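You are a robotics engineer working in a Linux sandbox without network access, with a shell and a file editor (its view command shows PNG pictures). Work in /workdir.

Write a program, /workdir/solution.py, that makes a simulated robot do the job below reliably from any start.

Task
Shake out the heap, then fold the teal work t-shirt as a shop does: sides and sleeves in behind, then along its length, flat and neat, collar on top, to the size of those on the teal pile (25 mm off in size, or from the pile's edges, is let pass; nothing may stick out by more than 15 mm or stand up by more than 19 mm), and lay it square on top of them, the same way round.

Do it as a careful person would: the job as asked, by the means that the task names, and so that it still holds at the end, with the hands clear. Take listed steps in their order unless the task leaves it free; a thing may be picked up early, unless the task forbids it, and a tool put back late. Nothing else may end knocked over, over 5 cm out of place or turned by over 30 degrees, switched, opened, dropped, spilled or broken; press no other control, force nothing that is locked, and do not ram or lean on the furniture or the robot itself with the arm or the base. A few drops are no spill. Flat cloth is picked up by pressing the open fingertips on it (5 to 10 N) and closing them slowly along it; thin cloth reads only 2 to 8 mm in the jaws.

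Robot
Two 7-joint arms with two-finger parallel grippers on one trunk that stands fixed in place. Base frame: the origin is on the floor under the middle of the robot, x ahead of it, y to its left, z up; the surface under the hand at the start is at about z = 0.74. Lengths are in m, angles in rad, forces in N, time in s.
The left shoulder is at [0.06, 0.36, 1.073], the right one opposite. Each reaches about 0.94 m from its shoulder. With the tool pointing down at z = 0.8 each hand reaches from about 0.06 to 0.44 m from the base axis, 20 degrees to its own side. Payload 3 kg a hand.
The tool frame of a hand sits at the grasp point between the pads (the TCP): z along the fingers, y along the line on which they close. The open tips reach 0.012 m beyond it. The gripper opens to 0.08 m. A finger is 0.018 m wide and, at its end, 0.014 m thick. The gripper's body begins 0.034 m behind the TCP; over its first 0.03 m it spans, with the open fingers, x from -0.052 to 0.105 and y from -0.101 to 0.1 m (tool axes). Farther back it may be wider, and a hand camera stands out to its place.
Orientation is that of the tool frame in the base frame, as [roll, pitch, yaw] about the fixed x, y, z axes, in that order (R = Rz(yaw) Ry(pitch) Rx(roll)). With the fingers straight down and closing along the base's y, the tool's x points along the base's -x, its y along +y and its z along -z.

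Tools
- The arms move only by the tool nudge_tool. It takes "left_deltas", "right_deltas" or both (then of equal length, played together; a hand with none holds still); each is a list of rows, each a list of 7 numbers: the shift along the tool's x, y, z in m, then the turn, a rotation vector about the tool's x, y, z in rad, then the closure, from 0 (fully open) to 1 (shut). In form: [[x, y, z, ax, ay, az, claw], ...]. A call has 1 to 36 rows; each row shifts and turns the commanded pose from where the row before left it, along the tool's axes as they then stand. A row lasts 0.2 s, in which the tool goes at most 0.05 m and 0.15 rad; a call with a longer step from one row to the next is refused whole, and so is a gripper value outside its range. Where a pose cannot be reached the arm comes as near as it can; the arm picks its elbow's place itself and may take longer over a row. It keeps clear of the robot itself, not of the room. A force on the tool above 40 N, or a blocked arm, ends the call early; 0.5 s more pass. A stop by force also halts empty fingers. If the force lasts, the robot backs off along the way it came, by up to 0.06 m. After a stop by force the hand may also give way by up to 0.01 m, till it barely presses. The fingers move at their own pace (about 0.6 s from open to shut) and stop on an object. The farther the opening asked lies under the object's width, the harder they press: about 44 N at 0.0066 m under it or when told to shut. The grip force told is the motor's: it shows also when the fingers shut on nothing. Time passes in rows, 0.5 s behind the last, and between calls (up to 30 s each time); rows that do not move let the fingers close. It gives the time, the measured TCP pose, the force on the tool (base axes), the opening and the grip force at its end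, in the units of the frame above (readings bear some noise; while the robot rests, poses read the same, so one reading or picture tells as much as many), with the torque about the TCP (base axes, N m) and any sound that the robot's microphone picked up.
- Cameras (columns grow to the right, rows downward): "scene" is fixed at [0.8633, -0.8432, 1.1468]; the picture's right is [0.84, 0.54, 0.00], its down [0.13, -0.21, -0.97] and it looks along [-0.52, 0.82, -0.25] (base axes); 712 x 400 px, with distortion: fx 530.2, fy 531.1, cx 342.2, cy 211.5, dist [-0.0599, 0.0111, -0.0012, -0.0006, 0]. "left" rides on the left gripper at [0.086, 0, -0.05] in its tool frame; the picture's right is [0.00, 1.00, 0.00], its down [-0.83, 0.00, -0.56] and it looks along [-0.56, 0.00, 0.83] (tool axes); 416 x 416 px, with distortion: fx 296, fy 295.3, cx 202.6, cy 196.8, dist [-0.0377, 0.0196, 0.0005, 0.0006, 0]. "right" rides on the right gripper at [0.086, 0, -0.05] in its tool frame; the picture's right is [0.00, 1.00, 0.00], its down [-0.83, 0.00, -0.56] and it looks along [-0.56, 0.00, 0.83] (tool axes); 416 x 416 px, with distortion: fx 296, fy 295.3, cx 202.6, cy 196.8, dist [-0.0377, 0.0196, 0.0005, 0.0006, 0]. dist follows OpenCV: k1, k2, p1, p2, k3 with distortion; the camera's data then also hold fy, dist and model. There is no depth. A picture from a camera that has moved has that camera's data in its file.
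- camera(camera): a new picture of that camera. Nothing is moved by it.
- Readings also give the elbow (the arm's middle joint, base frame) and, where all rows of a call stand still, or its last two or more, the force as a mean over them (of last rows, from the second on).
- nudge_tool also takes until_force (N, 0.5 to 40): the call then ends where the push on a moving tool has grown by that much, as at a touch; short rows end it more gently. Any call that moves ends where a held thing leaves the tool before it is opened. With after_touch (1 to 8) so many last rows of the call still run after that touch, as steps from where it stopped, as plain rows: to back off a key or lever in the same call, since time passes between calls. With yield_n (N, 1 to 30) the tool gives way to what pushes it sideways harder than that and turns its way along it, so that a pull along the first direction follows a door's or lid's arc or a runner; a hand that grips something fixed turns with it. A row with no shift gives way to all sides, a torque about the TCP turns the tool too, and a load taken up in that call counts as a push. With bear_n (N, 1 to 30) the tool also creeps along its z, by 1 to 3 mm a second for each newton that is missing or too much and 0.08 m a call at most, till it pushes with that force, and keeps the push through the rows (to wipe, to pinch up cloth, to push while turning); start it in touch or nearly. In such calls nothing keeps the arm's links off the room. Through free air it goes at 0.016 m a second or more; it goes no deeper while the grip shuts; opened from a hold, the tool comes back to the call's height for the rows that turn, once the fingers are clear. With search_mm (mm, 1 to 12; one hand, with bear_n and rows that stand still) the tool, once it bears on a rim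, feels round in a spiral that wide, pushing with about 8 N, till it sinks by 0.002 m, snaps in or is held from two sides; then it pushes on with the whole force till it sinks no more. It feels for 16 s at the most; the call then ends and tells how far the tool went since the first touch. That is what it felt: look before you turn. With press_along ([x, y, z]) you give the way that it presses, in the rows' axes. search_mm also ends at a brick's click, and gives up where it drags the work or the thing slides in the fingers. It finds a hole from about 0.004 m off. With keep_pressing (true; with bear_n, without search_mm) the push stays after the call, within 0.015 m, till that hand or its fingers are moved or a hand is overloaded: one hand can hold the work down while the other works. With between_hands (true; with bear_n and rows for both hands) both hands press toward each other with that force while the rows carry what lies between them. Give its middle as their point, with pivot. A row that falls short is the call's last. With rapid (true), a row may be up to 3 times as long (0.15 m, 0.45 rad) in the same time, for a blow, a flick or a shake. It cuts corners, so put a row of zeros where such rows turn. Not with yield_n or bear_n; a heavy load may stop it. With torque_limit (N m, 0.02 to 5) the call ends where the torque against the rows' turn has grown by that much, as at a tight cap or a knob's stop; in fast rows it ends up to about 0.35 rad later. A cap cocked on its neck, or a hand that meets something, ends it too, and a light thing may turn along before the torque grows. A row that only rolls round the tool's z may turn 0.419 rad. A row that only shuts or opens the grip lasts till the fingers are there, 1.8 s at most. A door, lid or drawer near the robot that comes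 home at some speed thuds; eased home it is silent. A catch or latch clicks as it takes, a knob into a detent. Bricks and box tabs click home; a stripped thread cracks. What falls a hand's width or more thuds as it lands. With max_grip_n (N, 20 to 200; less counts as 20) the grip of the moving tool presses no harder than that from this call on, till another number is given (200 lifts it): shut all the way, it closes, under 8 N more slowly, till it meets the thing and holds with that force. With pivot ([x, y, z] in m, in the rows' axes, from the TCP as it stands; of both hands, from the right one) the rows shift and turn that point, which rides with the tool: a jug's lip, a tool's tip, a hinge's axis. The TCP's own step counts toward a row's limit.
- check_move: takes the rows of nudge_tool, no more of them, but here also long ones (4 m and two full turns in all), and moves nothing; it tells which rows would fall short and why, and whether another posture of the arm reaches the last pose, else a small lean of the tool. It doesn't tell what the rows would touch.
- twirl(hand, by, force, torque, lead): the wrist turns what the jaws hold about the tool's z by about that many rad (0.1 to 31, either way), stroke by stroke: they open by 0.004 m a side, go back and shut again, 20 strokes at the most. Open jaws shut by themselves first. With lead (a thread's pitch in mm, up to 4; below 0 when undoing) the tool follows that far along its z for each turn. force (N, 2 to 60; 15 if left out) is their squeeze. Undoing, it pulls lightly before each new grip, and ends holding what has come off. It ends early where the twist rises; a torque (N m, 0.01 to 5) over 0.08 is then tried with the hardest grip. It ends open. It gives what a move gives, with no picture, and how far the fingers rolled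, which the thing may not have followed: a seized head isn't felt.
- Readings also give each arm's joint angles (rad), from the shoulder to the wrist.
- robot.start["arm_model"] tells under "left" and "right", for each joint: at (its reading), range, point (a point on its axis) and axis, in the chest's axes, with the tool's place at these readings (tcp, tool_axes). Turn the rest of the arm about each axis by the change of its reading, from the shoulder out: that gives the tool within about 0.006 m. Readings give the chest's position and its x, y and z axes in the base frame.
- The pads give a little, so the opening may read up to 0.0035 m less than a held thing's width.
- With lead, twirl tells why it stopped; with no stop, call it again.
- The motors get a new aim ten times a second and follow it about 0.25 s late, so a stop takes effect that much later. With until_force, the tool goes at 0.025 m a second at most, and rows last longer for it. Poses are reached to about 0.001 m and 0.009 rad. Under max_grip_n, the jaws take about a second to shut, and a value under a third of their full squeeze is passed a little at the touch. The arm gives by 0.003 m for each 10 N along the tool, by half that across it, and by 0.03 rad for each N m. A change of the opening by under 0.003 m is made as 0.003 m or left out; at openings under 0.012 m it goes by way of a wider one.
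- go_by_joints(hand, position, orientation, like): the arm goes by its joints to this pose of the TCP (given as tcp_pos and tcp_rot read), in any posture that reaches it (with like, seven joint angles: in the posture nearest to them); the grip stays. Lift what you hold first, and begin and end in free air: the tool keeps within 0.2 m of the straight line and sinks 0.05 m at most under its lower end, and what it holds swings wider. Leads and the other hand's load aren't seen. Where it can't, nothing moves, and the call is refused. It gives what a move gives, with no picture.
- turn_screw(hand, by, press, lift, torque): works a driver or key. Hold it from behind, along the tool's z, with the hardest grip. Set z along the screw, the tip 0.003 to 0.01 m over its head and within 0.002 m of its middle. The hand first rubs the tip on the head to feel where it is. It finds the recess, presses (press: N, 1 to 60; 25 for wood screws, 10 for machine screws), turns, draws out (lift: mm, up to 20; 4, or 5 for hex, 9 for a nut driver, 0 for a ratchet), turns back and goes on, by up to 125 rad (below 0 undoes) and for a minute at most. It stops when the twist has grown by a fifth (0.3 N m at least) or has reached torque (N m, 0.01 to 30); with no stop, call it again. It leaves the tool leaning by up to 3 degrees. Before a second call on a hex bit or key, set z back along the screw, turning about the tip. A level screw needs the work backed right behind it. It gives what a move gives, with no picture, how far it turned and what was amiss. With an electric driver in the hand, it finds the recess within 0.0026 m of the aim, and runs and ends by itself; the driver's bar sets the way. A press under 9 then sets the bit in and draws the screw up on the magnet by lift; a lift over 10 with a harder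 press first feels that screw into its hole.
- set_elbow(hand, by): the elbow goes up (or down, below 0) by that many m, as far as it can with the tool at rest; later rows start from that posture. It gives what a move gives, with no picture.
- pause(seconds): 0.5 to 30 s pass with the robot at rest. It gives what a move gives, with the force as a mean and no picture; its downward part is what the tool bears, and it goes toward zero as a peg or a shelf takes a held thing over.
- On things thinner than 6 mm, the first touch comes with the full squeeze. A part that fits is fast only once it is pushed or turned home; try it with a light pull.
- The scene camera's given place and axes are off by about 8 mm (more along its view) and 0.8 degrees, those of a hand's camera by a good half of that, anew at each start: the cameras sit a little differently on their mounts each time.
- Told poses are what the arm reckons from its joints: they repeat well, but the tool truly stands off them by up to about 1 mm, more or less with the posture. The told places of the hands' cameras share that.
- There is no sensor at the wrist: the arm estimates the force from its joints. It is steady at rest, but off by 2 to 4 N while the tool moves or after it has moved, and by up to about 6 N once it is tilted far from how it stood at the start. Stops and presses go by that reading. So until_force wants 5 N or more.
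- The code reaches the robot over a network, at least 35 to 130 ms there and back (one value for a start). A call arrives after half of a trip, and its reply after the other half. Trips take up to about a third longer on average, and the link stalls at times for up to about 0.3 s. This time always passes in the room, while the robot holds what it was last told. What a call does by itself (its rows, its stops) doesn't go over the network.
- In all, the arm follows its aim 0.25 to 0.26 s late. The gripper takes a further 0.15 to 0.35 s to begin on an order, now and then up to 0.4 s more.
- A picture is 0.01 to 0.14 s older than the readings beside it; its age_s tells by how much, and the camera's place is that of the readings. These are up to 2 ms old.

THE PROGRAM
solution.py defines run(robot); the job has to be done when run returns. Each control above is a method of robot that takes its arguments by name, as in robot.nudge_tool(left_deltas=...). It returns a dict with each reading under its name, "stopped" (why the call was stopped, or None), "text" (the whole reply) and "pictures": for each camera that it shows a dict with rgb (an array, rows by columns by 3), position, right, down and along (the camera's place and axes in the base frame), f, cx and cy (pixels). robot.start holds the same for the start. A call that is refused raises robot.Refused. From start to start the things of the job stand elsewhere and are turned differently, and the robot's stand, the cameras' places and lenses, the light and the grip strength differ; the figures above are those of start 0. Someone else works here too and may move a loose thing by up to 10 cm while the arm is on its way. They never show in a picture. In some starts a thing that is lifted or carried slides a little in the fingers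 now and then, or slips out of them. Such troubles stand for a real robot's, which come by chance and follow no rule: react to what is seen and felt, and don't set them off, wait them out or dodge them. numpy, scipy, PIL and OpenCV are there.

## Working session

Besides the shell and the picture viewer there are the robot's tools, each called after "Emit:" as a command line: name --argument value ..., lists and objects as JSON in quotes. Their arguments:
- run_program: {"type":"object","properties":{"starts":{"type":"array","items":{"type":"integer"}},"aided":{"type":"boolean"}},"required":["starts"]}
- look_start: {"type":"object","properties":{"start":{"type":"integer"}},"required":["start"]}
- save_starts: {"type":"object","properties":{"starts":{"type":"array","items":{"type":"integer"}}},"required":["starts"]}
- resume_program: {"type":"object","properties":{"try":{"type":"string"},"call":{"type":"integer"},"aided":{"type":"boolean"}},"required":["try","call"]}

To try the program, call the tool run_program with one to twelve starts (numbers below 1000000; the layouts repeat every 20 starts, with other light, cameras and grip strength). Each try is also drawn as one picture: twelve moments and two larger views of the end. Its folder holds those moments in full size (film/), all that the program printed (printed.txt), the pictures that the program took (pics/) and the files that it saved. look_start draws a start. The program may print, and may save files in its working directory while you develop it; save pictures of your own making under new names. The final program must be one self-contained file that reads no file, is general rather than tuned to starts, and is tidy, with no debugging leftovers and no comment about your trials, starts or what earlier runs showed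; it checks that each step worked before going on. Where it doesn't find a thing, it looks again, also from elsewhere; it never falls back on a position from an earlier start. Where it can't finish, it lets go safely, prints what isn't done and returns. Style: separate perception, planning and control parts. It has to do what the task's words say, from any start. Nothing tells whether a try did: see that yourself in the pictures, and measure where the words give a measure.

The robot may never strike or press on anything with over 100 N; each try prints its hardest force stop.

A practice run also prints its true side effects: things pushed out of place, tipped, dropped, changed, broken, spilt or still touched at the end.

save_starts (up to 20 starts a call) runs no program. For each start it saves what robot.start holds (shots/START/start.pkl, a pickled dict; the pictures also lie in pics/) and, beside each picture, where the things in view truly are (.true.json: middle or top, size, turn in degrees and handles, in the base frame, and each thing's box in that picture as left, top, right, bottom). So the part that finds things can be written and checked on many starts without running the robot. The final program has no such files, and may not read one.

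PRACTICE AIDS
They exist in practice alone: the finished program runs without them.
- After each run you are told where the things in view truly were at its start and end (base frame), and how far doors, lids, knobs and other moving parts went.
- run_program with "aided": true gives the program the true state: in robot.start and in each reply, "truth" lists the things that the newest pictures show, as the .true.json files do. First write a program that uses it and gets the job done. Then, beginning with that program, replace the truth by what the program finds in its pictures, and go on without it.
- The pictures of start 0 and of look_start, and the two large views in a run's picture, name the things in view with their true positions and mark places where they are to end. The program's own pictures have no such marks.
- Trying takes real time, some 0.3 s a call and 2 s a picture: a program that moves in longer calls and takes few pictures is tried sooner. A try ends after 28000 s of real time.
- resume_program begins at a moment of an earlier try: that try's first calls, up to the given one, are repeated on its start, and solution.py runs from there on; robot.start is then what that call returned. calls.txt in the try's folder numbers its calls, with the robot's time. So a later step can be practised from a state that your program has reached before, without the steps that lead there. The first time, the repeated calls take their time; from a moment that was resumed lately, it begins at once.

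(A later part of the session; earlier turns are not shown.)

```bash
cd /workdir; cat src/3_plan.py
```

```text
# ------------------------------------------------------------------ planning
# A pose is [x, y, z, yaw, lean_x, lean_y, closure]. With yaw 0 the jaws close along y and the
# camera is on the robot's side; lean is the way the fingers point off the vertical, times the angle.
# A closure of NaN leaves the jaws as they are.

DOWN = np.diag([-1.0, 1.0, -1.0])
CAMERA_PLACE = vec(0.086, 0, -0.05)
CAMERA_AXIS = vec(-0.561, 0, 0.828)
KEEP = np.nan
FINGER_HALF = 0.009
BOARD_RIM = 0.014
SHARPEST_BEND = 3.0
BESIDE = Frame((0.476, -0.44), rad(12))
CARRY_LEAN = {"left": rad(35), "right": 0.0}


def tool_axes(yaw, lean):
    tilt = Rotation.from_rotvec([lean[1], -lean[0], 0])
    return (tilt * Rotation.from_rotvec([0, 0, yaw])).as_matrix() @ DOWN


def yaw_and_lean(axes):
    lean = unit(axes[:2, 2]) * np.arccos(np.clip(-axes[2, 2], -1, 1))
    level = tool_axes(0, lean)
    return np.arctan2(-axes[:, 0] @ level[:, 1], axes[:, 0] @ level[:, 0]), lean


def azimuth(hand, place):
    return angle(np.asarray(place)[:2] - SHOULDER[hand][:2])


def middle_yaw(hand, place):
    """The yaw at which the wrist stands in the middle of its range."""
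    return azimuth(hand, place) - SIDE[hand] * np.pi / 4


def stretch(hand, place, lean):
    """The distance from shoulder to wrist that a pose needs; the arm allows 0.719 m."""
    fingers = tool_axes(0, lean)[:, 2]
    flange = np.asarray(place) - 0.21 * fingers - SHOULDER[hand]
    along = flange @ fingers
    return np.hypot(along, norm(flange - along * fingers) - 0.088)


def easy_lean(hand, place, way=None, most=90, limit=0.68):
    """The least lean along a direction that keeps the elbow bent."""
    way = heading(azimuth(hand, place)) if way is None else way
    tilts = rad(np.arange(0, most + 1.0, 2))
    needs = np.array([stretch(hand, place, tilt * way) for tilt in tilts])
    return tilts[np.argmax(needs <= max(limit, needs.min() + 0.004))] * way


def pose(hand, place, yaw=None, lean=None, closure=KEEP):
    yaw = azimuth(hand, place) if yaw is None else yaw
    lean = easy_lean(hand, place) if lean is None else lean
    if np.isscalar(lean):
        lean = lean * heading(azimuth(hand, place))
    middle = middle_yaw(hand, place)
    return vec(*place, middle + wrap(yaw - middle), *lean, closure)


def camera_pose(hand, eye, target, yaw=None):
    """The pose that puts a hand's camera at a place and aims it at a target."""
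    sight = unit(target - eye)
    yaw = angle(sight) if yaw is None else yaw
    lean = least_squares(lambda lean: tool_axes(yaw, lean) @ CAMERA_AXIS - sight, [0, 0]).x
    return pose(hand, eye - tool_axes(yaw, lean) @ CAMERA_PLACE, yaw, lean, 0.0)


def shifted(start, dx=0.0, dy=0.0, dz=0.0, closure=None):
    moved = start + vec(dx, dy, dz, 0, 0, 0, 0)
    if closure is not None:
        moved[6] = closure
    return moved


def turn_between(a, b):
    return Rotation.from_matrix(tool_axes(a[3], a[4:6]).T @ tool_axes(b[3], b[4:6])).magnitude()


def interpolate(starts, ways, step, turn):
    """One pose per row for each hand; the hands pass their way points together."""
    now, paths = dict(starts), {hand: [] for hand in ways}
    for k in range(max(map(len, ways.values()))):
        goals, count = {}, 1
        for hand, way in ways.items():
            goal = way[min(k, len(way) - 1)]
            goals[hand] = np.where(np.isnan(goal), now[hand], goal)
            marks = np.linspace(now[hand], goals[hand], 5)
            turned = sum(turn_between(a, b) for a, b in zip(marks, marks[1:]))
            count = max(count, int(np.ceil(max(norm(marks[-1, :3] - marks[0, :3]) / step, turned / turn))))
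        for hand in ways:
            paths[hand] += list(np.linspace(now[hand], goals[hand], count + 1)[1:])
        now = goals
    return paths


def calmed(path, rows):
    """A path averaged over one swing of the hanging cloth, so that it leaves no swing behind."""
    padded = np.array([path[0]] * (rows - 1) + list(path) + [path[-1]] * (rows - 1))
    return [padded[k:k + rows].mean(0) for k in range(len(path) + rows - 1)]


def to_rows(place, axes, path, scale=1):
    """Poses as steps in the tool's own axes."""
    rows = []
    for goal in path:
        shift = axes.T @ (goal[:3] - place)
        turn = Rotation.from_matrix(axes.T @ tool_axes(goal[3], goal[4:6])).as_rotvec()
        shift *= min(1, 0.0499 * scale / max(norm(shift), 1e-9))
        turn *= min(1, 0.1499 * scale / max(norm(turn), 1e-9))
        rows.append([*map(float, shift), *map(float, turn), float(np.clip(goal[6], 0, 1))])
        place, axes = place + axes @ shift, axes @ Rotation.from_rotvec(turn).as_matrix()
    return rows


def pinch_pose(hand, place, closing, near_yaw=None):
    """Fingertips on the cloth, closing along a direction, with the wrist in easy range.

    Far out the hand has to lean. It then closes across its reach with the camera on the high side,
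    so that both fingertips and nothing else meet the table."""
    tcp = vec(*place, TABLE + 0.012)
    lean = easy_lean(hand, tcp, most=34, limit=0.70)
    if norm(lean) > rad(5):
        return pose(hand, tcp, azimuth(hand, place) + np.pi, lean)
    near_yaw = middle_yaw(hand, place) if near_yaw is None else near_yaw
    return pose(hand, tcp, near_yaw + wrap(angle(closing) + QUARTER - near_yaw, np.pi), 0)


def can_pinch(hand, place, pile):
    """Within reach, on the table, and with room for the palm beside the pile."""
    column, row = np.clip(np.round(cells(place)).astype(int), 0, np.array(MAP_SHAPE[::-1]) - 1)
    return ON_TABLE[row, column] and pile.outside(place) > 0.1 and REACH[0] < norm(place - SHOULDER[hand][:2]) < REACH[1]


def within_reach(hand, place):
    """The nearest place on the table at which a hand can still let go of cloth."""
    offset = place - SHOULDER[hand][:2]
    return SHOULDER[hand][:2] + offset * min(1, (REACH[1] + 0.005) / norm(offset))


def sheet_pose(hand, place, yaw, forward):
    """A hand that holds up an edge: it leans only across that edge."""
    return pose(hand, place, yaw, easy_lean(hand, place, forward))


def upright_pose(hand, place, yaw):
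    """A hand as upright as its reach allows."""
    return pose(hand, place, yaw, easy_lean(hand, place, most=60, limit=0.70))


def carrying_poses(frame, v, holds, z):
    """Both hands at the corners of the packet's fold.

    A turn within the hanging cloth would pleat it, so each keeps its lean along the fold; both swing about the fold."""
    for swing in rad(np.arange(0, 76, 3)):
        poses = {}
        for hand, u in holds.items():
            leaning = tool_axes(frame.turn - SIDE[hand] * QUARTER, -SIDE[hand] * CARRY_LEAN[hand] * frame.across)
            yaw, lean = yaw_and_lean(tool_axes(0, swing * frame.along) @ DOWN @ leaning)
            poses[hand] = pose(hand, vec(*frame.point(v, u), z), yaw, lean)
        if all(stretch(hand, p[:3], p[4:6]) < 0.712 for hand, p in poses.items()):
            break
    return poses


def farthest_pinch(strip, holds):
    """The level nearest to the hem at which both hands can pinch the strip's edges; None if too far from it."""
    for v in np.arange(-0.05, -0.12, -0.005):
        if all(stretch(hand, vec(*strip.point(v, u), TABLE + 0.012), -SIDE[hand] * CARRY_LEAN[hand] * strip.across) < 0.70
               for hand, u in holds.items()):
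            return v
    return None


def low_pose(hand, place, most=50):
    """A hand that reaches across under the other arm: the farther out, the flatter."""
    far = norm(place[:2] - SHOULDER[hand][:2])
    return pose(hand, place, azimuth(hand, place) + np.pi, rad(np.clip(110 * (far - 0.35), 0, most)))


def fold_arc(grip, landing, rise, first, last):
    """Places on a flattened half circle from a grip to its landing, at two heights over the table."""
    return [vec(*(grip + (landing - grip) * (1 - np.cos(t)) / 2),
                TABLE + first + (last - first) * t / np.pi + rise * norm(landing - grip) / 2 * np.sin(t))
            for t in np.linspace(0, np.pi, 9)[1:]]


def place_beside(shirt, pile):
    """Where both hands reach the pile: as close to the folded shirt as its board allows."""
    v, u = BESIDE.coords(shirt.points)
    edge = u[abs(v) < pile.length / 2 + 0.02].min(initial=0.3)
    return Frame(BESIDE.point(0, min(edge - pile.width / 2 - BOARD_RIM - 0.02, 0.02)), BESIDE.turn)


def push_strokes(pile, goal, side):
    """Two strokes that push the board by one long edge: the fingertips' frames, and where each leaves the pile.

    The board only runs square to the pushed edge, so it is steered along two arcs,
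    each pushed off its middle by what the bend needs."""
    travel = goal.origin - pile.origin
    first, last, length = pile.turn - side * QUARTER, goal.turn - side * QUARTER, norm(travel) / 2
    between = first + wrap(2 * angle(travel) - (first + last) / 2 - first)
    between = np.clip(between, max(first, last) - SHARPEST_BEND * length, min(first, last) + SHARPEST_BEND * length)
    start, strokes = pile.origin, []
    for a, b in ((first, between), (between, last)):
        bend = (b - a) / length
        offset = -np.clip(0.024 * bend * (1 + 0.08 * bend ** 2), -0.11, 0.11)
        middles = [Frame(start + t * length * heading(a + t * (b - a) / 2), a + t * (b - a)) for t in np.linspace(0, 1, 5)]
        start = middles[-1].origin
        strokes.append(([Frame(m.point(-pile.width / 2 - BOARD_RIM - FINGER_HALF, offset), m.turn) for m in middles],
                        pile.moved_to(Frame(start, b + side * QUARTER))))
    return strokes


def pushing_pose(frame, back, z, flat):
    """The open right hand at the board's edge: nearly upright, or flat so that its palm stays off the shirt on top."""
    yaw, lean = (frame.turn + np.pi, rad(49)) if flat else (frame.turn, rad(9))
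    return pose("right", vec(*frame.point(-back, 0), z), yaw, lean * frame.along, 0.0)


def laying_track(pile, length):
    """Places (v, z) of the fold while a hanging packet is laid on the pile.

    Its ends are let down behind the pile and drawn up over the far edge, which combs them flat."""
    near, far = -pile.length / 2 + 0.022, pile.length / 2
    low = TABLE + length - V['dump']
    return [(far + 0.055, TABLE + length + 0.08), (far + 0.055, TABLE + length + 0.01), (far + 0.01, low),
            (far - 0.75 * (low - PILE_TOP), PILE_TOP + 0.08), (near + 0.03, PILE_TOP + 0.055), (near, PILE_TOP + 0.038)]


def packet_holds(packet, pile):
    """How far to each side the hands pinch the fold.

    Held well inside its edges the flaps stay shut; the left hand goes as far in as its reach over the pile allows."""
    for inset in np.linspace(V['grip'], 0.02, 9):
        holds = {"left": packet.width / 2 - inset, "right": V['grip'] - packet.width / 2}
        poses = [carrying_poses(pile, v, holds, z)["left"] for v, z in laying_track(pile, packet.length)]
        if all(stretch("left", p[:3], p[4:6]) < 0.719 for p in poses):
            break
    return holds


def pile_pose(pile, v, u, z, closure):
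    """The right hand over the pile; close to its own base it leans back, which spares the elbow."""
    place = pile.point(v, u)
    lean = -4.4 * max(0.0, 0.36 - norm(place - SHOULDER["right"][:2]))
    return pose("right", vec(*place, z), None, lean, closure)
```

```bash
cd /workdir; cat src/2_see.py
```

```text
# ---------------------------------------------------------------- perception

CELL = 0.002
MAP_ORIGIN = vec(0.14, -1.12)
MAP_SHAPE = (500, 780)
MAP_POINTS = MAP_ORIGIN + CELL * np.stack(np.indices(MAP_SHAPE), -1)
ON_TABLE = (abs(MAP_POINTS[..., 0] - 0.68) < 0.4) & (MAP_POINTS[..., 1] < 0.17)
MOUNT_SPREAD = vec(0.004, 0.004, 0.004, 0.008, 0.008, 0.008)
PILE_TOP = 0.785
HEM = (0.40, 0.54)
SHIRT_LENGTH = 0.68
LET_PASS, STICK_OUT, STAND_UP = 0.025, 0.015, 0.019


def at_height(points, z):
    points = np.asarray(points, float)
    return np.concatenate([points, np.full(points.shape[:-1] + (1,), z)], -1)


def cells(points):
    """Map columns and rows of table points, in OpenCV's order."""
    return ((np.asarray(points) - MAP_ORIGIN) / CELL)[..., ::-1]


def disc(radius):
    size = 2 * int(round(radius)) + 1
    return cv2.getStructuringElement(cv2.MORPH_ELLIPSE, (size, size))


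def opened(mask, radius):
    return cv2.morphologyEx(mask.astype(np.uint8), cv2.MORPH_OPEN, disc(radius)) > 0


def blur(image, sigma):
    return cv2.GaussianBlur(image.astype(np.float32), (0, 0), sigma)


def edge_gap(mask):
    """A function that tells how far table points lie inside the outline of a mask."""
    mask = mask.astype(np.uint8)
    gap = CELL * (cv2.distanceTransform(mask, cv2.DIST_L2, 5) - cv2.distanceTransform(1 - mask, cv2.DIST_L2, 5))
    return lambda points: map_coordinates(gap, cells(points).T[::-1], order=1, mode="nearest")


class View:
    """One picture with its camera model and its cloth pixels."""

    def __init__(self, picture, mount=np.zeros(6)):
        self.rgb = np.asarray(picture["rgb"])
        self.told_eye = np.asarray(picture["position"], float)
        self.told_axes = np.array([picture["right"], picture["down"], picture["along"]], float)
        self.focal = vec(picture["f"], picture.get("fy", picture["f"]))
        self.centre = vec(picture["cx"], picture["cy"])
        self.dist = np.array(picture.get("dist", [0] * 5), float)
        self.remount(mount)
        red, green, blue = cv2.split(blur(self.rgb, 0.7))
        self.cloth = (green - red > 0.14 * (green + red) + 2) & (green > 0.85 * blue)
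        rows, columns = np.indices(self.cloth.shape)
        self.clear = (rows < self.centre[1] + 0.26 * self.focal[1]) | (abs(columns - self.centre[0]) < 0.27 * self.focal[0])

    def remount(self, mount):
        """Correct the told camera place by a shift and a turn in the camera's own axes."""
        self.eye = self.told_eye + mount[:3] @ self.told_axes
        self.axes = Rotation.from_rotvec(mount[3:]).as_matrix().T @ self.told_axes

    def project(self, points):
        local = (np.asarray(points, float) - self.eye) @ self.axes.T
        depth = np.maximum(local[..., 2], 1e-6)
        x, y = local[..., 0] / depth, local[..., 1] / depth
        k1, k2, p1, p2, k3 = self.dist
        r2 = np.minimum(x * x + y * y, 2.0)
        gain = 1 + r2 * (k1 + r2 * (k2 + r2 * k3))
        u = x * gain + 2 * p1 * x * y + p2 * (r2 + 2 * x * x)
        v = y * gain + p1 * (r2 + 2 * y * y) + 2 * p2 * x * y
        return np.clip(self.centre + self.focal * np.stack([u, v], -1), -3000, 3000)

    def on_plane(self, pixels, z):
        matrix = np.eye(3)
        matrix[[0, 1], [0, 1]], matrix[:2, 2] = self.focal, self.centre
        flat = cv2.undistortPoints(np.asarray(pixels, float).reshape(-1, 1, 2), matrix, self.dist)
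        rays = at_height(flat[:, 0], 1.0) @ self.axes
        return self.eye[:2] + rays[:, :2] * (z - self.eye[2]) / rays[:, 2:]

    def sample(self, image, points):
        """The image's values at a two-dimensional array of points in space."""
        pixels = self.project(points).astype(np.float32)
        return cv2.remap(image.astype(np.float32), pixels[..., 0], pixels[..., 1], cv2.INTER_LINEAR)

    def from_above(self, image, z):
        return self.sample(image, at_height(MAP_POINTS, z))

    def beside(self, pile):
        """The pixels that do not show the pile."""
        box = np.concatenate([at_height(pile.corners(0.012), z) for z in (TABLE, PILE_TOP + 0.005)])
        hidden = np.zeros(self.cloth.shape, np.uint8)
        if ((box - self.eye) @ self.axes[2]).min() > 0.05:
            cv2.fillConvexPoly(hidden, cv2.convexHull(self.project(box).astype(np.int32)), 1)
        return hidden == 0

    def grain(self):
        """The fine pattern of the table top on the map, and where it can be seen."""
        bare = cv2.erode((self.clear & ~self.cloth).astype(np.uint8), disc(5))
        seen = (self.from_above(bare, TABLE) > 0.99) & ON_TABLE
        shade = self.from_above(np.log(self.rgb.mean(2) + 8), TABLE)
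        fine, broad = (blur(shade * seen, sigma) / (blur(seen, sigma) + 1e-6) for sigma in (0.9, 5))
        return np.clip(fine - broad, -0.06, 0.06) * seen, seen


def match_grain(first, second, search):
    """Places of the table top that two grain maps both show: (place, place, weight matrix)."""
    half = 28
    for row in range(half + search, MAP_SHAPE[0] - half - search, half):
        for column in range(half + search, MAP_SHAPE[1] - half - search, half):
            inner = np.s_[row - half:row + half + 1, column - half:column + half + 1]
            outer = np.s_[row - half - search:row + half + search + 1, column - half - search:column + half + search + 1]
            if (first[1][inner] & second[1][inner]).mean() < 0.7:
                continue
            score = cv2.matchTemplate(second[0][outer], first[0][inner], cv2.TM_CCOEFF_NORMED)
            _, best, _, (c, r) = cv2.minMaxLoc(score)
            if best < 0.4 or min(r, c) < 1 or max(r, c) >= 2 * search:
                continue
            near = score[r - 1:r + 2, c - 1:c + 2]
            slope = vec(near[2, 1] - near[0, 1], near[1, 2] - near[1, 0]) / 2
            bend = np.maximum(2 * best - vec(near[2, 1] + near[0, 1], near[1, 2] + near[1, 0]), 1e-3)
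            shift = vec(r, c) - search + slope / bend
            yield MAP_POINTS[row, column], MAP_POINTS[row, column] + CELL * shift, np.sqrt(bend / 0.2)


def calibrate(views):
    """The mount correction under which the views of one camera agree on the table's grain."""
    mount = np.zeros(6)
    for search in (16, 5):
        grains = [view.grain() for view in views]
        pairs = []
        for i, j in zip(*np.triu_indices(len(views), 1)):
            found = list(match_grain(grains[i], grains[j], search))
            if found:
                a, b, weights = map(np.array, zip(*found))
                pairs.append((views[i], views[i].project(at_height(a, TABLE)),
                              views[j], views[j].project(at_height(b, TABLE)), weights))

        def misfit(trial):
            for view in views:
                view.remount(trial)
            gaps = [((one.on_plane(p, TABLE) - two.on_plane(q, TABLE)) * w).ravel() for one, p, two, q, w in pairs]
            return np.concatenate(gaps + [0.001 * trial / MOUNT_SPREAD])

        for scale in (0.004, 0.0007):
            mount = least_squares(misfit, mount, loss="cauchy", f_scale=scale, x_scale=MOUNT_SPREAD).x
        r = misfit(mount)
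        dbg('calib', mount[:3] * 1e3, np.degrees(mount[3:]), [len(p[1]) for p in pairs], np.percentile(abs(r), [50, 80]) * 1e3)  #DEV
    return mount


class Rectangle(Frame):
    """A folded shirt or the pile, seen from above; the origin is its middle."""

    def __init__(self, origin, turn, length, width):
        super().__init__(origin, turn)
        self.length, self.width = length, width

    def outside(self, points):
        """How far points lie beyond the edges."""
        v, u = self.coords(points)
        return np.maximum(abs(v) - self.length / 2, abs(u) - self.width / 2)

    def moved_to(self, frame):
        return Rectangle(frame.origin, frame.turn, self.length, self.width)

    def corners(self, margin=0.0):
        return self.point(vec(-1, -1, 1, 1) * (self.length / 2 + margin),
                          vec(-1, 1, 1, -1) * (self.width / 2 + margin))


class Patch:
    """A connected piece of cloth on the table map."""

    def __init__(self, mask):
        contours, _ = cv2.findContours(mask.astype(np.uint8), cv2.RETR_EXTERNAL, cv2.CHAIN_APPROX_NONE)
        contour = max(contours, key=len)
        self.mask = cv2.drawContours(np.zeros(MAP_SHAPE, np.uint8), [contour], -1, 1, -1) > 0
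        self.outline = MAP_ORIGIN + CELL * contour[:, 0, ::-1]
        self.points = MAP_POINTS[self.mask]
        self.area = len(self.points) * CELL ** 2
        self.middle = self.points.mean(0)

    def inward(self, place, radius=0.06):
        near = self.points[np.linalg.norm(self.points - place, axis=1) < radius]
        return unit(near.mean(0) - place)

    def tip(self, way):
        """The end that lies farthest along a direction."""
        reach = self.points @ way
        return self.points[reach > reach.max() - 0.005].mean(0)

    def lobes(self):
        """Places on the outline, those that stick out most first."""
        kernel = disc(0.1 / CELL).astype(np.float32)
        filled = cv2.filter2D(self.mask.astype(np.float32), -1, kernel / kernel.sum())
        columns, rows = np.round(cells(self.outline)).astype(int).T
        found = []
        for place in self.outline[np.argsort(filled[rows, columns])]:
            if all(norm(place - other) > 0.08 for other in found):
                found.append(place)
        return found


def patches(mask, least=0.004):
    """The pieces of a mask, the largest first."""
    clean = cv2.morphologyEx(opened(mask, 1).astype(np.uint8), cv2.MORPH_CLOSE, disc(2))
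    _, labels, stats, _ = cv2.connectedComponentsWithStats(clean)
    order = 1 + np.argsort(-stats[1:, cv2.CC_STAT_AREA])
    return [Patch(labels == k) for k in order if stats[k, cv2.CC_STAT_AREA] * CELL ** 2 > least]


def find_shirt(views, pile, z=TABLE + 0.005):
    """The largest piece of cloth beside the pile that no view shows as bare table."""
    cloth, bare = np.zeros((2, *MAP_SHAPE), bool)
    for view in views:
        cloth |= view.from_above(view.cloth & view.beside(pile), z) > 0.5
        bare |= view.from_above(~view.cloth & view.clear & view.beside(pile), z) > 0.5
    found = patches(cloth & ~bare, 0.001)
    return found[0] if found else None


def find_pile(view):
    """The piece of cloth that fills its bounding rectangle best."""
    best, best_fill = None, 0.88
    for patch in patches(view.from_above(view.cloth, PILE_TOP) > 0.5, 0.05):
        middle, size, degrees = cv2.minAreaRect(patch.outline.astype(np.float32))
        turn = wrap(rad(degrees) + (QUARTER if size[1] > size[0] else 0), np.pi)
        fill = patch.area / (size[0] * size[1])
        if fill > best_fill:
            best, best_fill = Rectangle(middle, turn, max(size), min(size)), fill
    return best


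def track_pile(view, pile):
    """The pile near its last known place, also where the shirt lies against it."""
    step, half = 0.004, 0.28
    grid = step * (np.stack(np.indices((201, 201)), -1) - 100)
    seen = view.sample(view.cloth, at_height(pile.origin + grid, PILE_TOP))
    count = int(half / step)
    local = grid[100 - count:101 + count, 100 - count:101 + count]
    best = (0.6, pile)
    for turn in pile.turn + rad(np.arange(-30, 31, 2)):
        outside = pile.moved_to(Frame((0, 0), turn)).outside(local)
        inner, outer = (outside < 0) & (outside > -0.04), (outside > 0) & (outside < 0.04)
        template = (inner / inner.sum() - outer / outer.sum()).astype(np.float32)
        _, score, _, (column, row) = cv2.minMaxLoc(cv2.matchTemplate(seen, template, cv2.TM_CCORR))
        if score > best[0]:
            best = (score, pile.moved_to(Frame(pile.origin + grid[row + count, column + count], turn)))
    return fit_edges(view, best[1])


def fit_edges(view, pile):
    """The pile set exactly on its three straight edges."""
    gap, share = edge_gap(view.from_above(view.cloth, PILE_TOP) > 0.5), np.linspace(-0.4, 0.4, 15)
    v = pile.length * np.concatenate([share - 0.04, share - 0.04, np.full(15, -0.5)])
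    u = pile.width * np.concatenate([np.full(15, 0.5), np.full(15, -0.5), share])
    start = vec(*pile.origin, pile.turn)
    fit = least_squares(lambda step: gap(Frame(start[:2] + step[:2], start[2] + step[2]).point(v, u)), np.full(3, 1e-3),
                        bounds=(-vec(0.02, 0.02, 0.07), vec(0.02, 0.02, 0.07)), loss="cauchy", f_scale=0.004, diff_step=0.2)
    return pile.moved_to(Frame(start[:2] + fit.x[:2], start[2] + fit.x[2]))


def hanging_length(view, pile, grip):
    """How far the cloth hangs down from a grip, seen from the side."""
    normal = unit(grip[:2] - view.eye[:2])
    drop, aside = np.meshgrid(np.arange(0.05, 0.9, 0.004), np.arange(-0.25, 0.25, 0.004), indexing="ij")
    sheet = np.dstack([grip[:2] + aside[..., None] * perp(normal), grip[2] - drop])
    seen = (view.sample(view.cloth & view.beside(pile), sheet) > 0.5).astype(np.uint8)
    count, labels, stats, _ = cv2.connectedComponentsWithStats(seen)
    if count < 2:
        return 0.0
    rows, columns = np.nonzero(labels == 1 + np.argmax(stats[1:, cv2.CC_STAT_AREA]))
    if drop[rows.min(), 0] > 0.25:
        return 0.0
    unsure = view.sample(view.cloth | ~view.beside(pile), sheet) > 0.5
    below = unsure[rows.max():, columns[rows > rows.max() - 3]].any(1)
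    return float(drop[rows.max() + np.argmin(np.append(below, False)) - 1, 0])


def find_hem(patch):
    """The two square corners of a straight far edge, by hand; None if the hem does not lie out."""
    corners = {hand: patch.tip(unit(vec(1, SIDE[hand]))) for hand in HANDS}
    edge = corners["left"] - corners["right"]
    frame = Frame((corners["left"] + corners["right"]) / 2, angle(edge) - QUARTER)
    v, u = frame.coords(patch.points)
    behind = (v > -0.16) & (abs(u) < norm(edge) / 2)
    filled = behind.sum() * CELL ** 2 / max(0.16 * norm(edge), 1e-9)
    beside = ((v > -0.16) & (abs(u) > norm(edge) / 2 + 0.04)).sum() * CELL ** 2
    dbg('hem?', norm(edge), filled, v.max(), beside)  #DEV
    return corners if HEM[0] < norm(edge) < HEM[1] and filled > 0.88 and v.max() < 0.03 and beside < 0.002 else None


def find_collar(patch):
    """The frame of the collar's notch in the outline, with v into the cloth; None if there is no such notch."""
    gap, outline = edge_gap(patch.mask), patch.outline
    u = np.linspace(-0.13, 0.13, 53)
    v = np.interp(abs(u), [0, 0.03, 0.055, 0.077, 0.092, 0.13], [0, -0.003, -0.009, -0.02, -0.004, 0.011])

    def misfit(trial):
        return gap(Frame(trial[:2], trial[2]).point(v, u))

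    ahead, behind = np.roll(outline, -25, 0), np.roll(outline, 25, 0)
    trials = sorted((vec(*place, angle(perp(way))) for place, way in zip(outline[::3], (ahead - behind)[::3])),
                    key=lambda trial: norm(misfit(trial)))
    best = min((least_squares(misfit, trial, diff_step=1e-3) for trial in trials[:6]), key=lambda fit: fit.cost)
    dbg('collar', best.x, np.std(best.fun) * 1000)  #DEV
    return Frame(best.x[:2], best.x[2]) if np.std(best.fun) < 0.0042 else None


def shows_front(view, collar):
    """Whether the deep, darker band of the front neckline lies behind the collar's notch."""
    out, u = np.meshgrid(np.arange(-0.032, 0.052, 0.002), np.linspace(-0.05, 0.05, 26), indexing="ij")
    v = 0.088 - 7.5 * u ** 2 + out
    shade = view.sample(np.log(view.rgb[..., 1] + 8.0), at_height(collar.point(v, u), TABLE + 0.003))
    steps = [np.median(2 * shade[k + 10:k + 16].mean(0) - shade[k:k + 8].mean(0) - shade[k + 18:k + 26].mean(0)) for k in range(17)]
    dbg('neckline', max(steps), np.argmax(steps))  #DEV
    return max(steps) > 0.055


def fit_body(patch, guess):
    """The frame of a shirt or strip that lies flat: origin in the middle of the hem, v away from the collar."""
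    frame = guess
    for _ in range(3):
        v, u = frame.coords(patch.points)
        hem = np.percentile(v, 99)
        levels = hem - np.arange(0.05, 0.36, 0.02)
        spans = np.array([(u[band].min(), u[band].max()) for band in (abs(v - level) < 0.01 for level in levels) if band.any()])
        if len(spans) < len(levels):
            raise Trouble("the shirt does not lie out at full length")
        slope, offset = np.polyfit(levels, spans.mean(1), 1)
        frame = Frame(frame.point(hem, offset + slope * hem), frame.turn + np.arctan(slope))
    hem = end_of(patch, frame)
    return Rectangle(frame.point(hem, 0), frame.turn, hem - frame.coords(patch.points)[0].min(),
                     float(np.median(np.ptp(spans, axis=1))))


def end_of(patch, frame):
    """How far along the frame the middle of the cloth reaches."""
    v, u = frame.coords(patch.points)
    return float(np.median([v[abs(u - level) < 0.01].max(initial=-1) for level in np.linspace(-0.1, 0.1, 11)]))


def edge_at(patch, frame, level, side):
    """How far to one side the cloth reaches at a level along the frame."""
    v, u = frame.coords(patch.points)
    return float((side * u[abs(v - level) < 0.012]).max(initial=0))


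def sleeve_end(patch, body, side, hand):
    """The outermost place (v, u) of a sleeve that lies on the table within a hand's reach."""
    v, u = body.coords(patch.points)
    inside = ((cv2.erode(patch.mask.astype(np.uint8), disc(8)) > 0) & ON_TABLE)[patch.mask]
    near = np.linalg.norm(patch.points - SHOULDER[hand][:2], axis=1) < REACH[1] - 0.01
    best = np.argmax(np.where(inside & near, side * u - 2 * (v + 0.82 * body.length) ** 2, -np.inf))
    return v[best], side * u[best]


def fit_packet(patch, strip):
    """The frame of the folded shirt: origin in the middle of its fold, v away from the collar."""
    end = end_of(patch, strip)
    left, right = (side * edge_at(patch, strip, end - 0.03, side) for side in (1, -1))
    return Rectangle(strip.point(end, (left + right) / 2), strip.turn, SHIRT_LENGTH + end, left - right)


def smoothest(costs):
    """The level of each cell that costs least when steps between neighbours cost as well."""
    total, steps = np.zeros_like(costs), -0.05 * abs(np.arange(-12, 13))[:, None]
    for axis in (1, 2):
        for way in (1, -1):
            lines = np.moveaxis(costs, axis, 0)[::way].copy()
            for before, line in zip(lines, lines[1:]):
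                line += np.minimum(grey_erosion(before, structure=steps, mode="nearest") - before.min(0), 0.9)
            total += np.moveaxis(lines[::way], 0, axis)
    return total.argmin(0)


class Relief:
    """What lies on the pile, in the pile's frame: its height is where several views agree on the weave."""

    def __init__(self, views, pile):
        self.v, self.u = np.meshgrid(np.arange(-0.25, 0.25, CELL), np.arange(-0.21, 0.21, CELL), indexing="ij")
        places, levels = pile.point(self.v, self.u), PILE_TOP + np.arange(-0.02, 0.08, 0.001)
        shades, costs = [blur(np.log(view.rgb.mean(2) + 6), 0.6) for view in views], []
        for z in levels:
            weaves = [view.sample(shade, at_height(places, z)) for view, shade in zip(views, shades)]
            weaves = [weave - blur(weave, 4) for weave in weaves]
            common = np.mean([weave / np.sqrt(blur(weave ** 2, 4) + 1e-5) for weave in weaves], 0)
            costs.append(-1.3 * blur(common ** 2, 4))
        best = smoothest(np.array(costs)).astype(np.uint8)
        fine, broad = levels[cv2.medianBlur(best, 5)], levels[cv2.medianBlur(best, 25)]
        z = np.where(abs(fine - broad) < 0.018, fine, broad)
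        cloth = np.all([view.sample(view.cloth, np.dstack([places, z])) > 0.5 for view in views], 0)
        self.cloth, self.raised = opened(cloth, 4), opened(cloth & (z > PILE_TOP + 0.009), 4)
        self.height = blur((z - PILE_TOP) * self.raised, 1.5)
        self.cover = self.raised & (pile.outside(places) < 0)
        self.area = self.cover.sum() * CELL ** 2
        self.level = float(np.median(self.height[self.raised])) if self.area else 0.0

    def edge(self, level, side):
        return float((side * self.u[self.raised & (abs(self.v - level) < 0.01)]).max(initial=0))

    def end(self, way):
        return float(np.median([(way * self.v[self.raised & (abs(self.u - u) < 0.01)]).max(initial=0)
                                for u in np.linspace(-0.1, 0.1, 9)]))

    def bumps(self, least):
        """Places (v, u, height) that stand at least so far over the rest, the highest first."""
        left, found = self.height.copy(), []
        while left.max() > self.level + least:
            top = np.unravel_index(left.argmax(), left.shape)
            found.append((self.v[top], self.u[top], left[top]))
            left[np.hypot(self.v - self.v[top], self.u - self.u[top]) < 0.05] = 0
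        return found

    def core(self):
        """The place (v, u, height) that lies deepest within the cloth on the pile."""
        depth = cv2.distanceTransform(self.cover.astype(np.uint8), cv2.DIST_L2, 5)
        best = np.unravel_index(depth.argmax(), depth.shape)
        return self.v[best], self.u[best], self.height[best]

    def faults(self, pile):
        """What keeps the shirt from lying neatly on the pile."""
        half = pile.width / 2
        edges = {side: np.array([self.edge(v, side) for v in np.linspace(-0.14, 0.1, 7)]) for side in (1, -1)}
        bulge = max((side * self.u[self.cloth]).max(initial=0) - max(np.median(edges[side]), half) for side in edges)
        off = max(abs(np.median(part) + 0.003 - half) for edge in edges.values() for part in np.array_split(edge, 2))
        far = self.v[self.cloth].max(initial=0) - pile.length / 2
        dbg('faults', 1000 * vec(bulge, off, self.end(-1) - pile.length / 2, self.end(1) - pile.length / 2, far, self.level, self.height.max() - self.level))  #DEV
        checks = {"its sides are off the pile's edges": off > LET_PASS,
                  "its fold is off the pile's edge": abs(self.end(-1) - pile.length / 2) > LET_PASS,
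                  "its collar is off the pile's edge": far > 0.01 + LET_PASS or self.end(1) < pile.length / 2 - 0.07,
                  "something sticks out": bulge > STICK_OUT,
                  "something stands up": bool(self.bumps(STAND_UP))}
        return [fault for fault, found in checks.items() if found]
```

```bash
cd /workdir; cat dev/r5.py; cat dev/z.py; cat dev/r2.py; cat dev/r7.py; ls runs | tail -15
```

```text
# r5.py RUN [stage..]: relief at each inspection
exec(open('/workdir/dev/st.py').read().split("if __name__=='__main__':\n    n=")[0])
ns=[int(a) for a in sys.argv[1].split(',')]; stages=[int(a) for a in sys.argv[2].split(',')] if sys.argv[2:] else [0]; ims=[];lab=[]
for d in [d for n in ns for d in runs(n)]:
    if sys.argv[3:] and sid(d) not in sys.argv[3:]: continue
    F=sorted(glob.glob(d+'/p*_inspect_right.pkl')); L=pk(d+'/d*_laid.pkl')
    var=[l for l in open(d+'/log.txt') if 'variant' in l]; var=dict(re.findall(r'(\w+): ([-\d.]+)',var[0])) if var else {}
    print(sid(d),{k:var[k] for k in var if k in os.environ.get('K','taper,dump').split(',')})
    N=len(F)//max(len(L),1)
    for k in range(len(L)):
        R=F[N*k:N*k+N]; p=Rectangle(*L[k]['pile']); vs=[view_of(d,f) for f in R]; r=Relief(vs,p)
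        if r.area<0.03: print('   bare',r.area); continue
        t=[q for q in pickle.load(open(R[-1],'rb'))['truth'] or [] if 'work' in q['name']]
        oc=np.array(p.coords(np.array(t[0]['own_corners']))).T if t else []
        lv=(-.14,-.05,.04,.12)
        print('  ',k,'L',[int(1000*r.edge(l,1)) for l in lv],'R',[int(1000*r.edge(l,-1)) for l in lv],'near',round(-1000*r.end(-1)),'far',int(1000*r.v[r.cloth].max()),'h',np.round(1000*np.percentile(r.height[r.raised],[50,99.5,100])),*([] if not t else ['top',round(t[0]['top_z']*1000-785),np.round(oc*1000).astype(int).tolist()]))
        dbg=lambda t,a:print('      bulge off near end far level bump',np.round(a),end=' '); print(r.faults(p)); dbg=lambda *a,**k:None
        if k not in stages and -1 not in stages: continue
        if -1 in stages and lab and lab[-1].split('.')[0].split()[1]==sid(d): del ims[-2:],lab[-2:]
        rgb=vs[-1].sample(vs[-1].rgb,np.dstack([p.point(r.v,r.u),PILE_TOP+np.where(r.cloth,r.height,.01)]))
        for im in (bright(rgb),paint(r.height,r.cloth,0,.05)):
            im=cv2.resize(im,None,fx=1.25,fy=1.25); px=lambda v,u:(int((u+.21)*625),int((v+.25)*625)); cv2.rectangle(im,px(-p.length/2,-p.width/2),px(p.length/2,p.width/2),(255,255,255),1); ims.append(im); lab.append(f'{os.path.basename(d)[:3]} {sid(d)}.{k}')
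            for j,c in enumerate(oc): cv2.circle(im,px(*c),3,(255,0,255) if j<2 else (255,255,0),-1)
show(ims,6,labels=lab)
# z.py RUN starts: raw last inspection views, zoomed
exec(open('/workdir/dev/st.py').read().split("if __name__=='__main__':\n    n=")[0])
ims=[];lab=[]
for d in runs(int(sys.argv[1])):
    if sid(d) not in sys.argv[2:]: continue
    F=sorted(glob.glob(d+'/p*_inspect_right.pkl')); L=pk(d+'/d*_laid.pkl'); p=Rectangle(*L[0]['pile'])
    V_,U_=np.meshgrid(np.arange(-.2,.22,.0009),np.arange(-.18,.18,.0009),indexing='ij')
    for f in (F[0],F[min(5,len(F)-1)]):
        v=view_of(d,f); im=bright(v.sample(v.rgb,at_height(p.point(V_,U_),.805))).astype(float); g=blur(im,12)
        ims.append(np.clip(g+2.2*(im-g),0,255).astype(np.uint8)); lab.append(sid(d))
show(ims,4,labels=lab)
# r2.py RUN [starts]: table stages (flat, strip, packet)
exec(open('/workdir/dev/st.py').read().split("if __name__=='__main__':\n    n=int(sys.argv[1]); ims=[];lab=[]")[0])
n=int(sys.argv[1]); ims=[];lab=[]
for d in runs(n):
    if sys.argv[2:] and sid(d) not in sys.argv[2:]: continue
    g=sorted(glob.glob(d+'/d*_grips.pkl'))
    if not g: continue
    c=int(os.path.basename(g[-2 if len(g)>1 else 0])[1:4]); M=[pickle.load(open(f,'rb'))['marks'] for f in g[-2:]]
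    L=[f for f in sorted(glob.glob(d+'/p*_survey_left.pkl')) if int(os.path.basename(f)[1:4])>=c-1]
    row=[bright(top(view_of(d,f),box,res=.0024,grid=False,marks=m)) for f,box,m in zip(L[:1]+L[2:4],[(.2,.95,-.48,.22),(.2,.95,-.35,.1),(.2,.95,-.35,.06)],[M[0][:2]+M[-1][:1],[],[]])]
    ims.append(np.hstack(row)); lab.append(sid(d))
show(ims,3,labels=lab)
# r7.py RUN: strip, packet and laid edge profiles
exec(open('/workdir/dev/st.py').read().split("if __name__=='__main__':\n    n=")[0])
for d in [d for n in sys.argv[1].split(',') for d in runs(int(n))]:
    if sys.argv[2:] and sid(d) not in sys.argv[2:]: continue
    log=open(d+'/log.txt').read().splitlines(); k=[i for i,l in enumerate(log) if '* length fold' in l]
    if not k: continue
    var=dict(re.findall(r'(\w+): ([-\d.]+)',[l for l in log if 'variant' in l][0])) if any('variant' in l for l in log) else {}
    print('==',sid(d),{q:var[q] for q in var if q in os.environ.get('K','grip,dump').split(',')})
    e=eval([l for l in log[:k[0]] if '* edges' in l][-1].split('edges')[1]); print(' strip L',e[0],'\n strip R',e[1])
    F=sorted(glob.glob(d+'/p*_inspect_right.pkl')); L=pk(d+'/d*_laid.pkl'); best=None
    for j in range(len(L)):
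        p=Rectangle(*L[j]['pile']); r=Relief([view_of(d,f) for f in F[5*j:5*j+5]],p)
        if r.area<.03: break
        best=r
    if best is None: continue
    r=best; lv=np.arange(-.16,.17,.03)
    for s,n in ((1,'L'),(-1,'R')): print(' laid ',n,[int(1000*(s*r.u[r.cloth&(abs(r.v-l)<.01)]).max(initial=0)) for l in lv],' raised',[int(1000*r.edge(l,s)) for l in lv])
035_start42
036_start42
037_start42
038_start82
038_start85
038_start87
038_start89
038_start90
038_start91
038_start93
038_start94
038_start95
038_start97
038_start98
038_start99
```

```bash
cd /workdir; cp -r src src_old6; grep -n -A28 "\* packet" runs/038_start89/log.txt | cut -c1-220 | head -70
```

```text
296:  * packet [ 0.579 -0.124] 9.694 0.367 0.273 {left: 0.082, right: -0.077}
297-#116 pinch<turn_onto_pile t=291.1 real=2185  
298-    l p=[ 0.552 -0.043  0.764] F=[-0.1, 0.5, 3.5] w=0.0398 q=[0.1, 0.8, 0.6, 2.0, 0.9, 0.0, -1.8] 
299-    r p=[ 0.578 -0.2    0.764] F=[1.0, 0.7, 4.2] w=0.04 q=[-0.1, 0.6, 0.4, 2.2, -0.5, 0.4, -1.1]
300-#117 touch_down<pinch t=292.5 real=2206  
301-    l p=[ 0.553 -0.043  0.763] F=[-0.9, 2.3, 6.0] w=0.0398 q=[0.1, 0.8, 0.6, 2.0, 0.9, 0.0, -1.8] 
302-    r p=[ 0.578 -0.2    0.761] F=[0.4, -1.1, 6.3] w=0.04 q=[-0.1, 0.6, 0.4, 2.2, -0.5, 0.4, -1.1]
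303-#118 pinch<turn_onto_pile t=293.9 real=2229  
304-    l p=[ 0.553 -0.045  0.763] F=[-1.1, 0.3, 8.4] w=0.0058 q=[0.1, 0.9, 0.6, 2.0, 0.9, 0.0, -1.8] 
305-    r p=[ 0.578 -0.199  0.762] F=[-0.3, -1.0, 6.2] w=0.0059 q=[-0.1, 0.6, 0.4, 2.2, -0.5, 0.4, -1.1]
306-#119 carry<turn_onto_pile t=300.9 real=2341  
307-    l p=[ 0.69  -0.33   1.185] F=[-2.5, 2.0, 3.0] w=0.0047 q=[0.9, 1.2, -0.4, 0.5, -0.7, 0.4, -0.3] 
308-    r p=[ 0.722 -0.49   1.184] F=[-0.2, 0.9, 3.9] w=0.0055 q=[1.6, -0.8, -1.5, 2.2, 0.6, -0.3, -3.0]
309-#120 carry<turn_onto_pile t=306.6 real=2451  
310-    l p=[ 0.313 -0.407  0.824] F=[0.9, 0.7, 2.5] w=0.0043 q=[1.1, 1.0, 0.2, 1.5, -0.1, 0.1, -0.1] 
311-    r p=[ 0.346 -0.564  0.822] F=[1.9, 0.1, 4.0] w=0.0052 q=[1.7, -0.1, -2.4, 2.9, -0.2, 0.2, -2.2]
312-#121 let_go<turn_onto_pile t=309.6 real=2483  
313-    l p=[ 0.313 -0.407  0.923] F=[0.4, 1.3, -0.3] w=0.0497 q=[1.0, 0.8, 0.3, 1.5, -0.4, 0.2, 0.1] 
314-    r p=[ 0.346 -0.565  0.922] F=[0.2, -0.1, 1.4] w=0.0499 q=[1.9, 0.4, -2.4, 2.8, 0.4, 0.7, -2.7]
315-#122 look_at_pile<inspect t=311.0 real=2485  
316-    l p=[ 0.316 -0.388  0.936] F=[-1.3, 0.0, -0.4] w=0.0497 q=[0.9, 0.7, 0.3, 1.6, -0.3, 0.3, 0.1] 
317-    r p=[ 0.361 -0.552  0.94 ] F=[0.0, -3.0, 1.8] w=0.0529 q=[1.9, 0.4, -2.4, 2.8, 0.4, 0.7, -2.5]
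318-    NOTE left hand out of reach, approached as far as the arm can: row 1 (row 1: the arm would meet the other arm; short by 0.023 m and 0.035 rad)
319-#123 look_at_pile<inspect t=311.8 real=2485  
320-    l p=[ 0.316 -0.385  0.936] F=[-0.4, -0.1, 0.2] w=0.0497 q=[0.9, 0.7, 0.3, 1.6, -0.3, 0.3, 0.1] 
321-    r p=[ 0.378 -0.539  0.957] F=[0.1, -2.6, 1.9] w=0.0529 q=[1.9, 0.5, -2.4, 2.7, 0.3, 0.8, -2.3]
322-    NOTE left hand out of reach, approached as far as the arm can: row 1 (row 1: the arm would meet the other arm; short by 0.047 m and 0.105 rad)
323-#124 look_at_pile<inspect t=313.2 real=2486  
324-    l p=[ 0.317 -0.384  0.938] F=[-0.4, 0.8, 0.4] w=0.0497 q=[0.9, 0.7, 0.3, 1.6, -0.3, 0.3, 0.1] 
```

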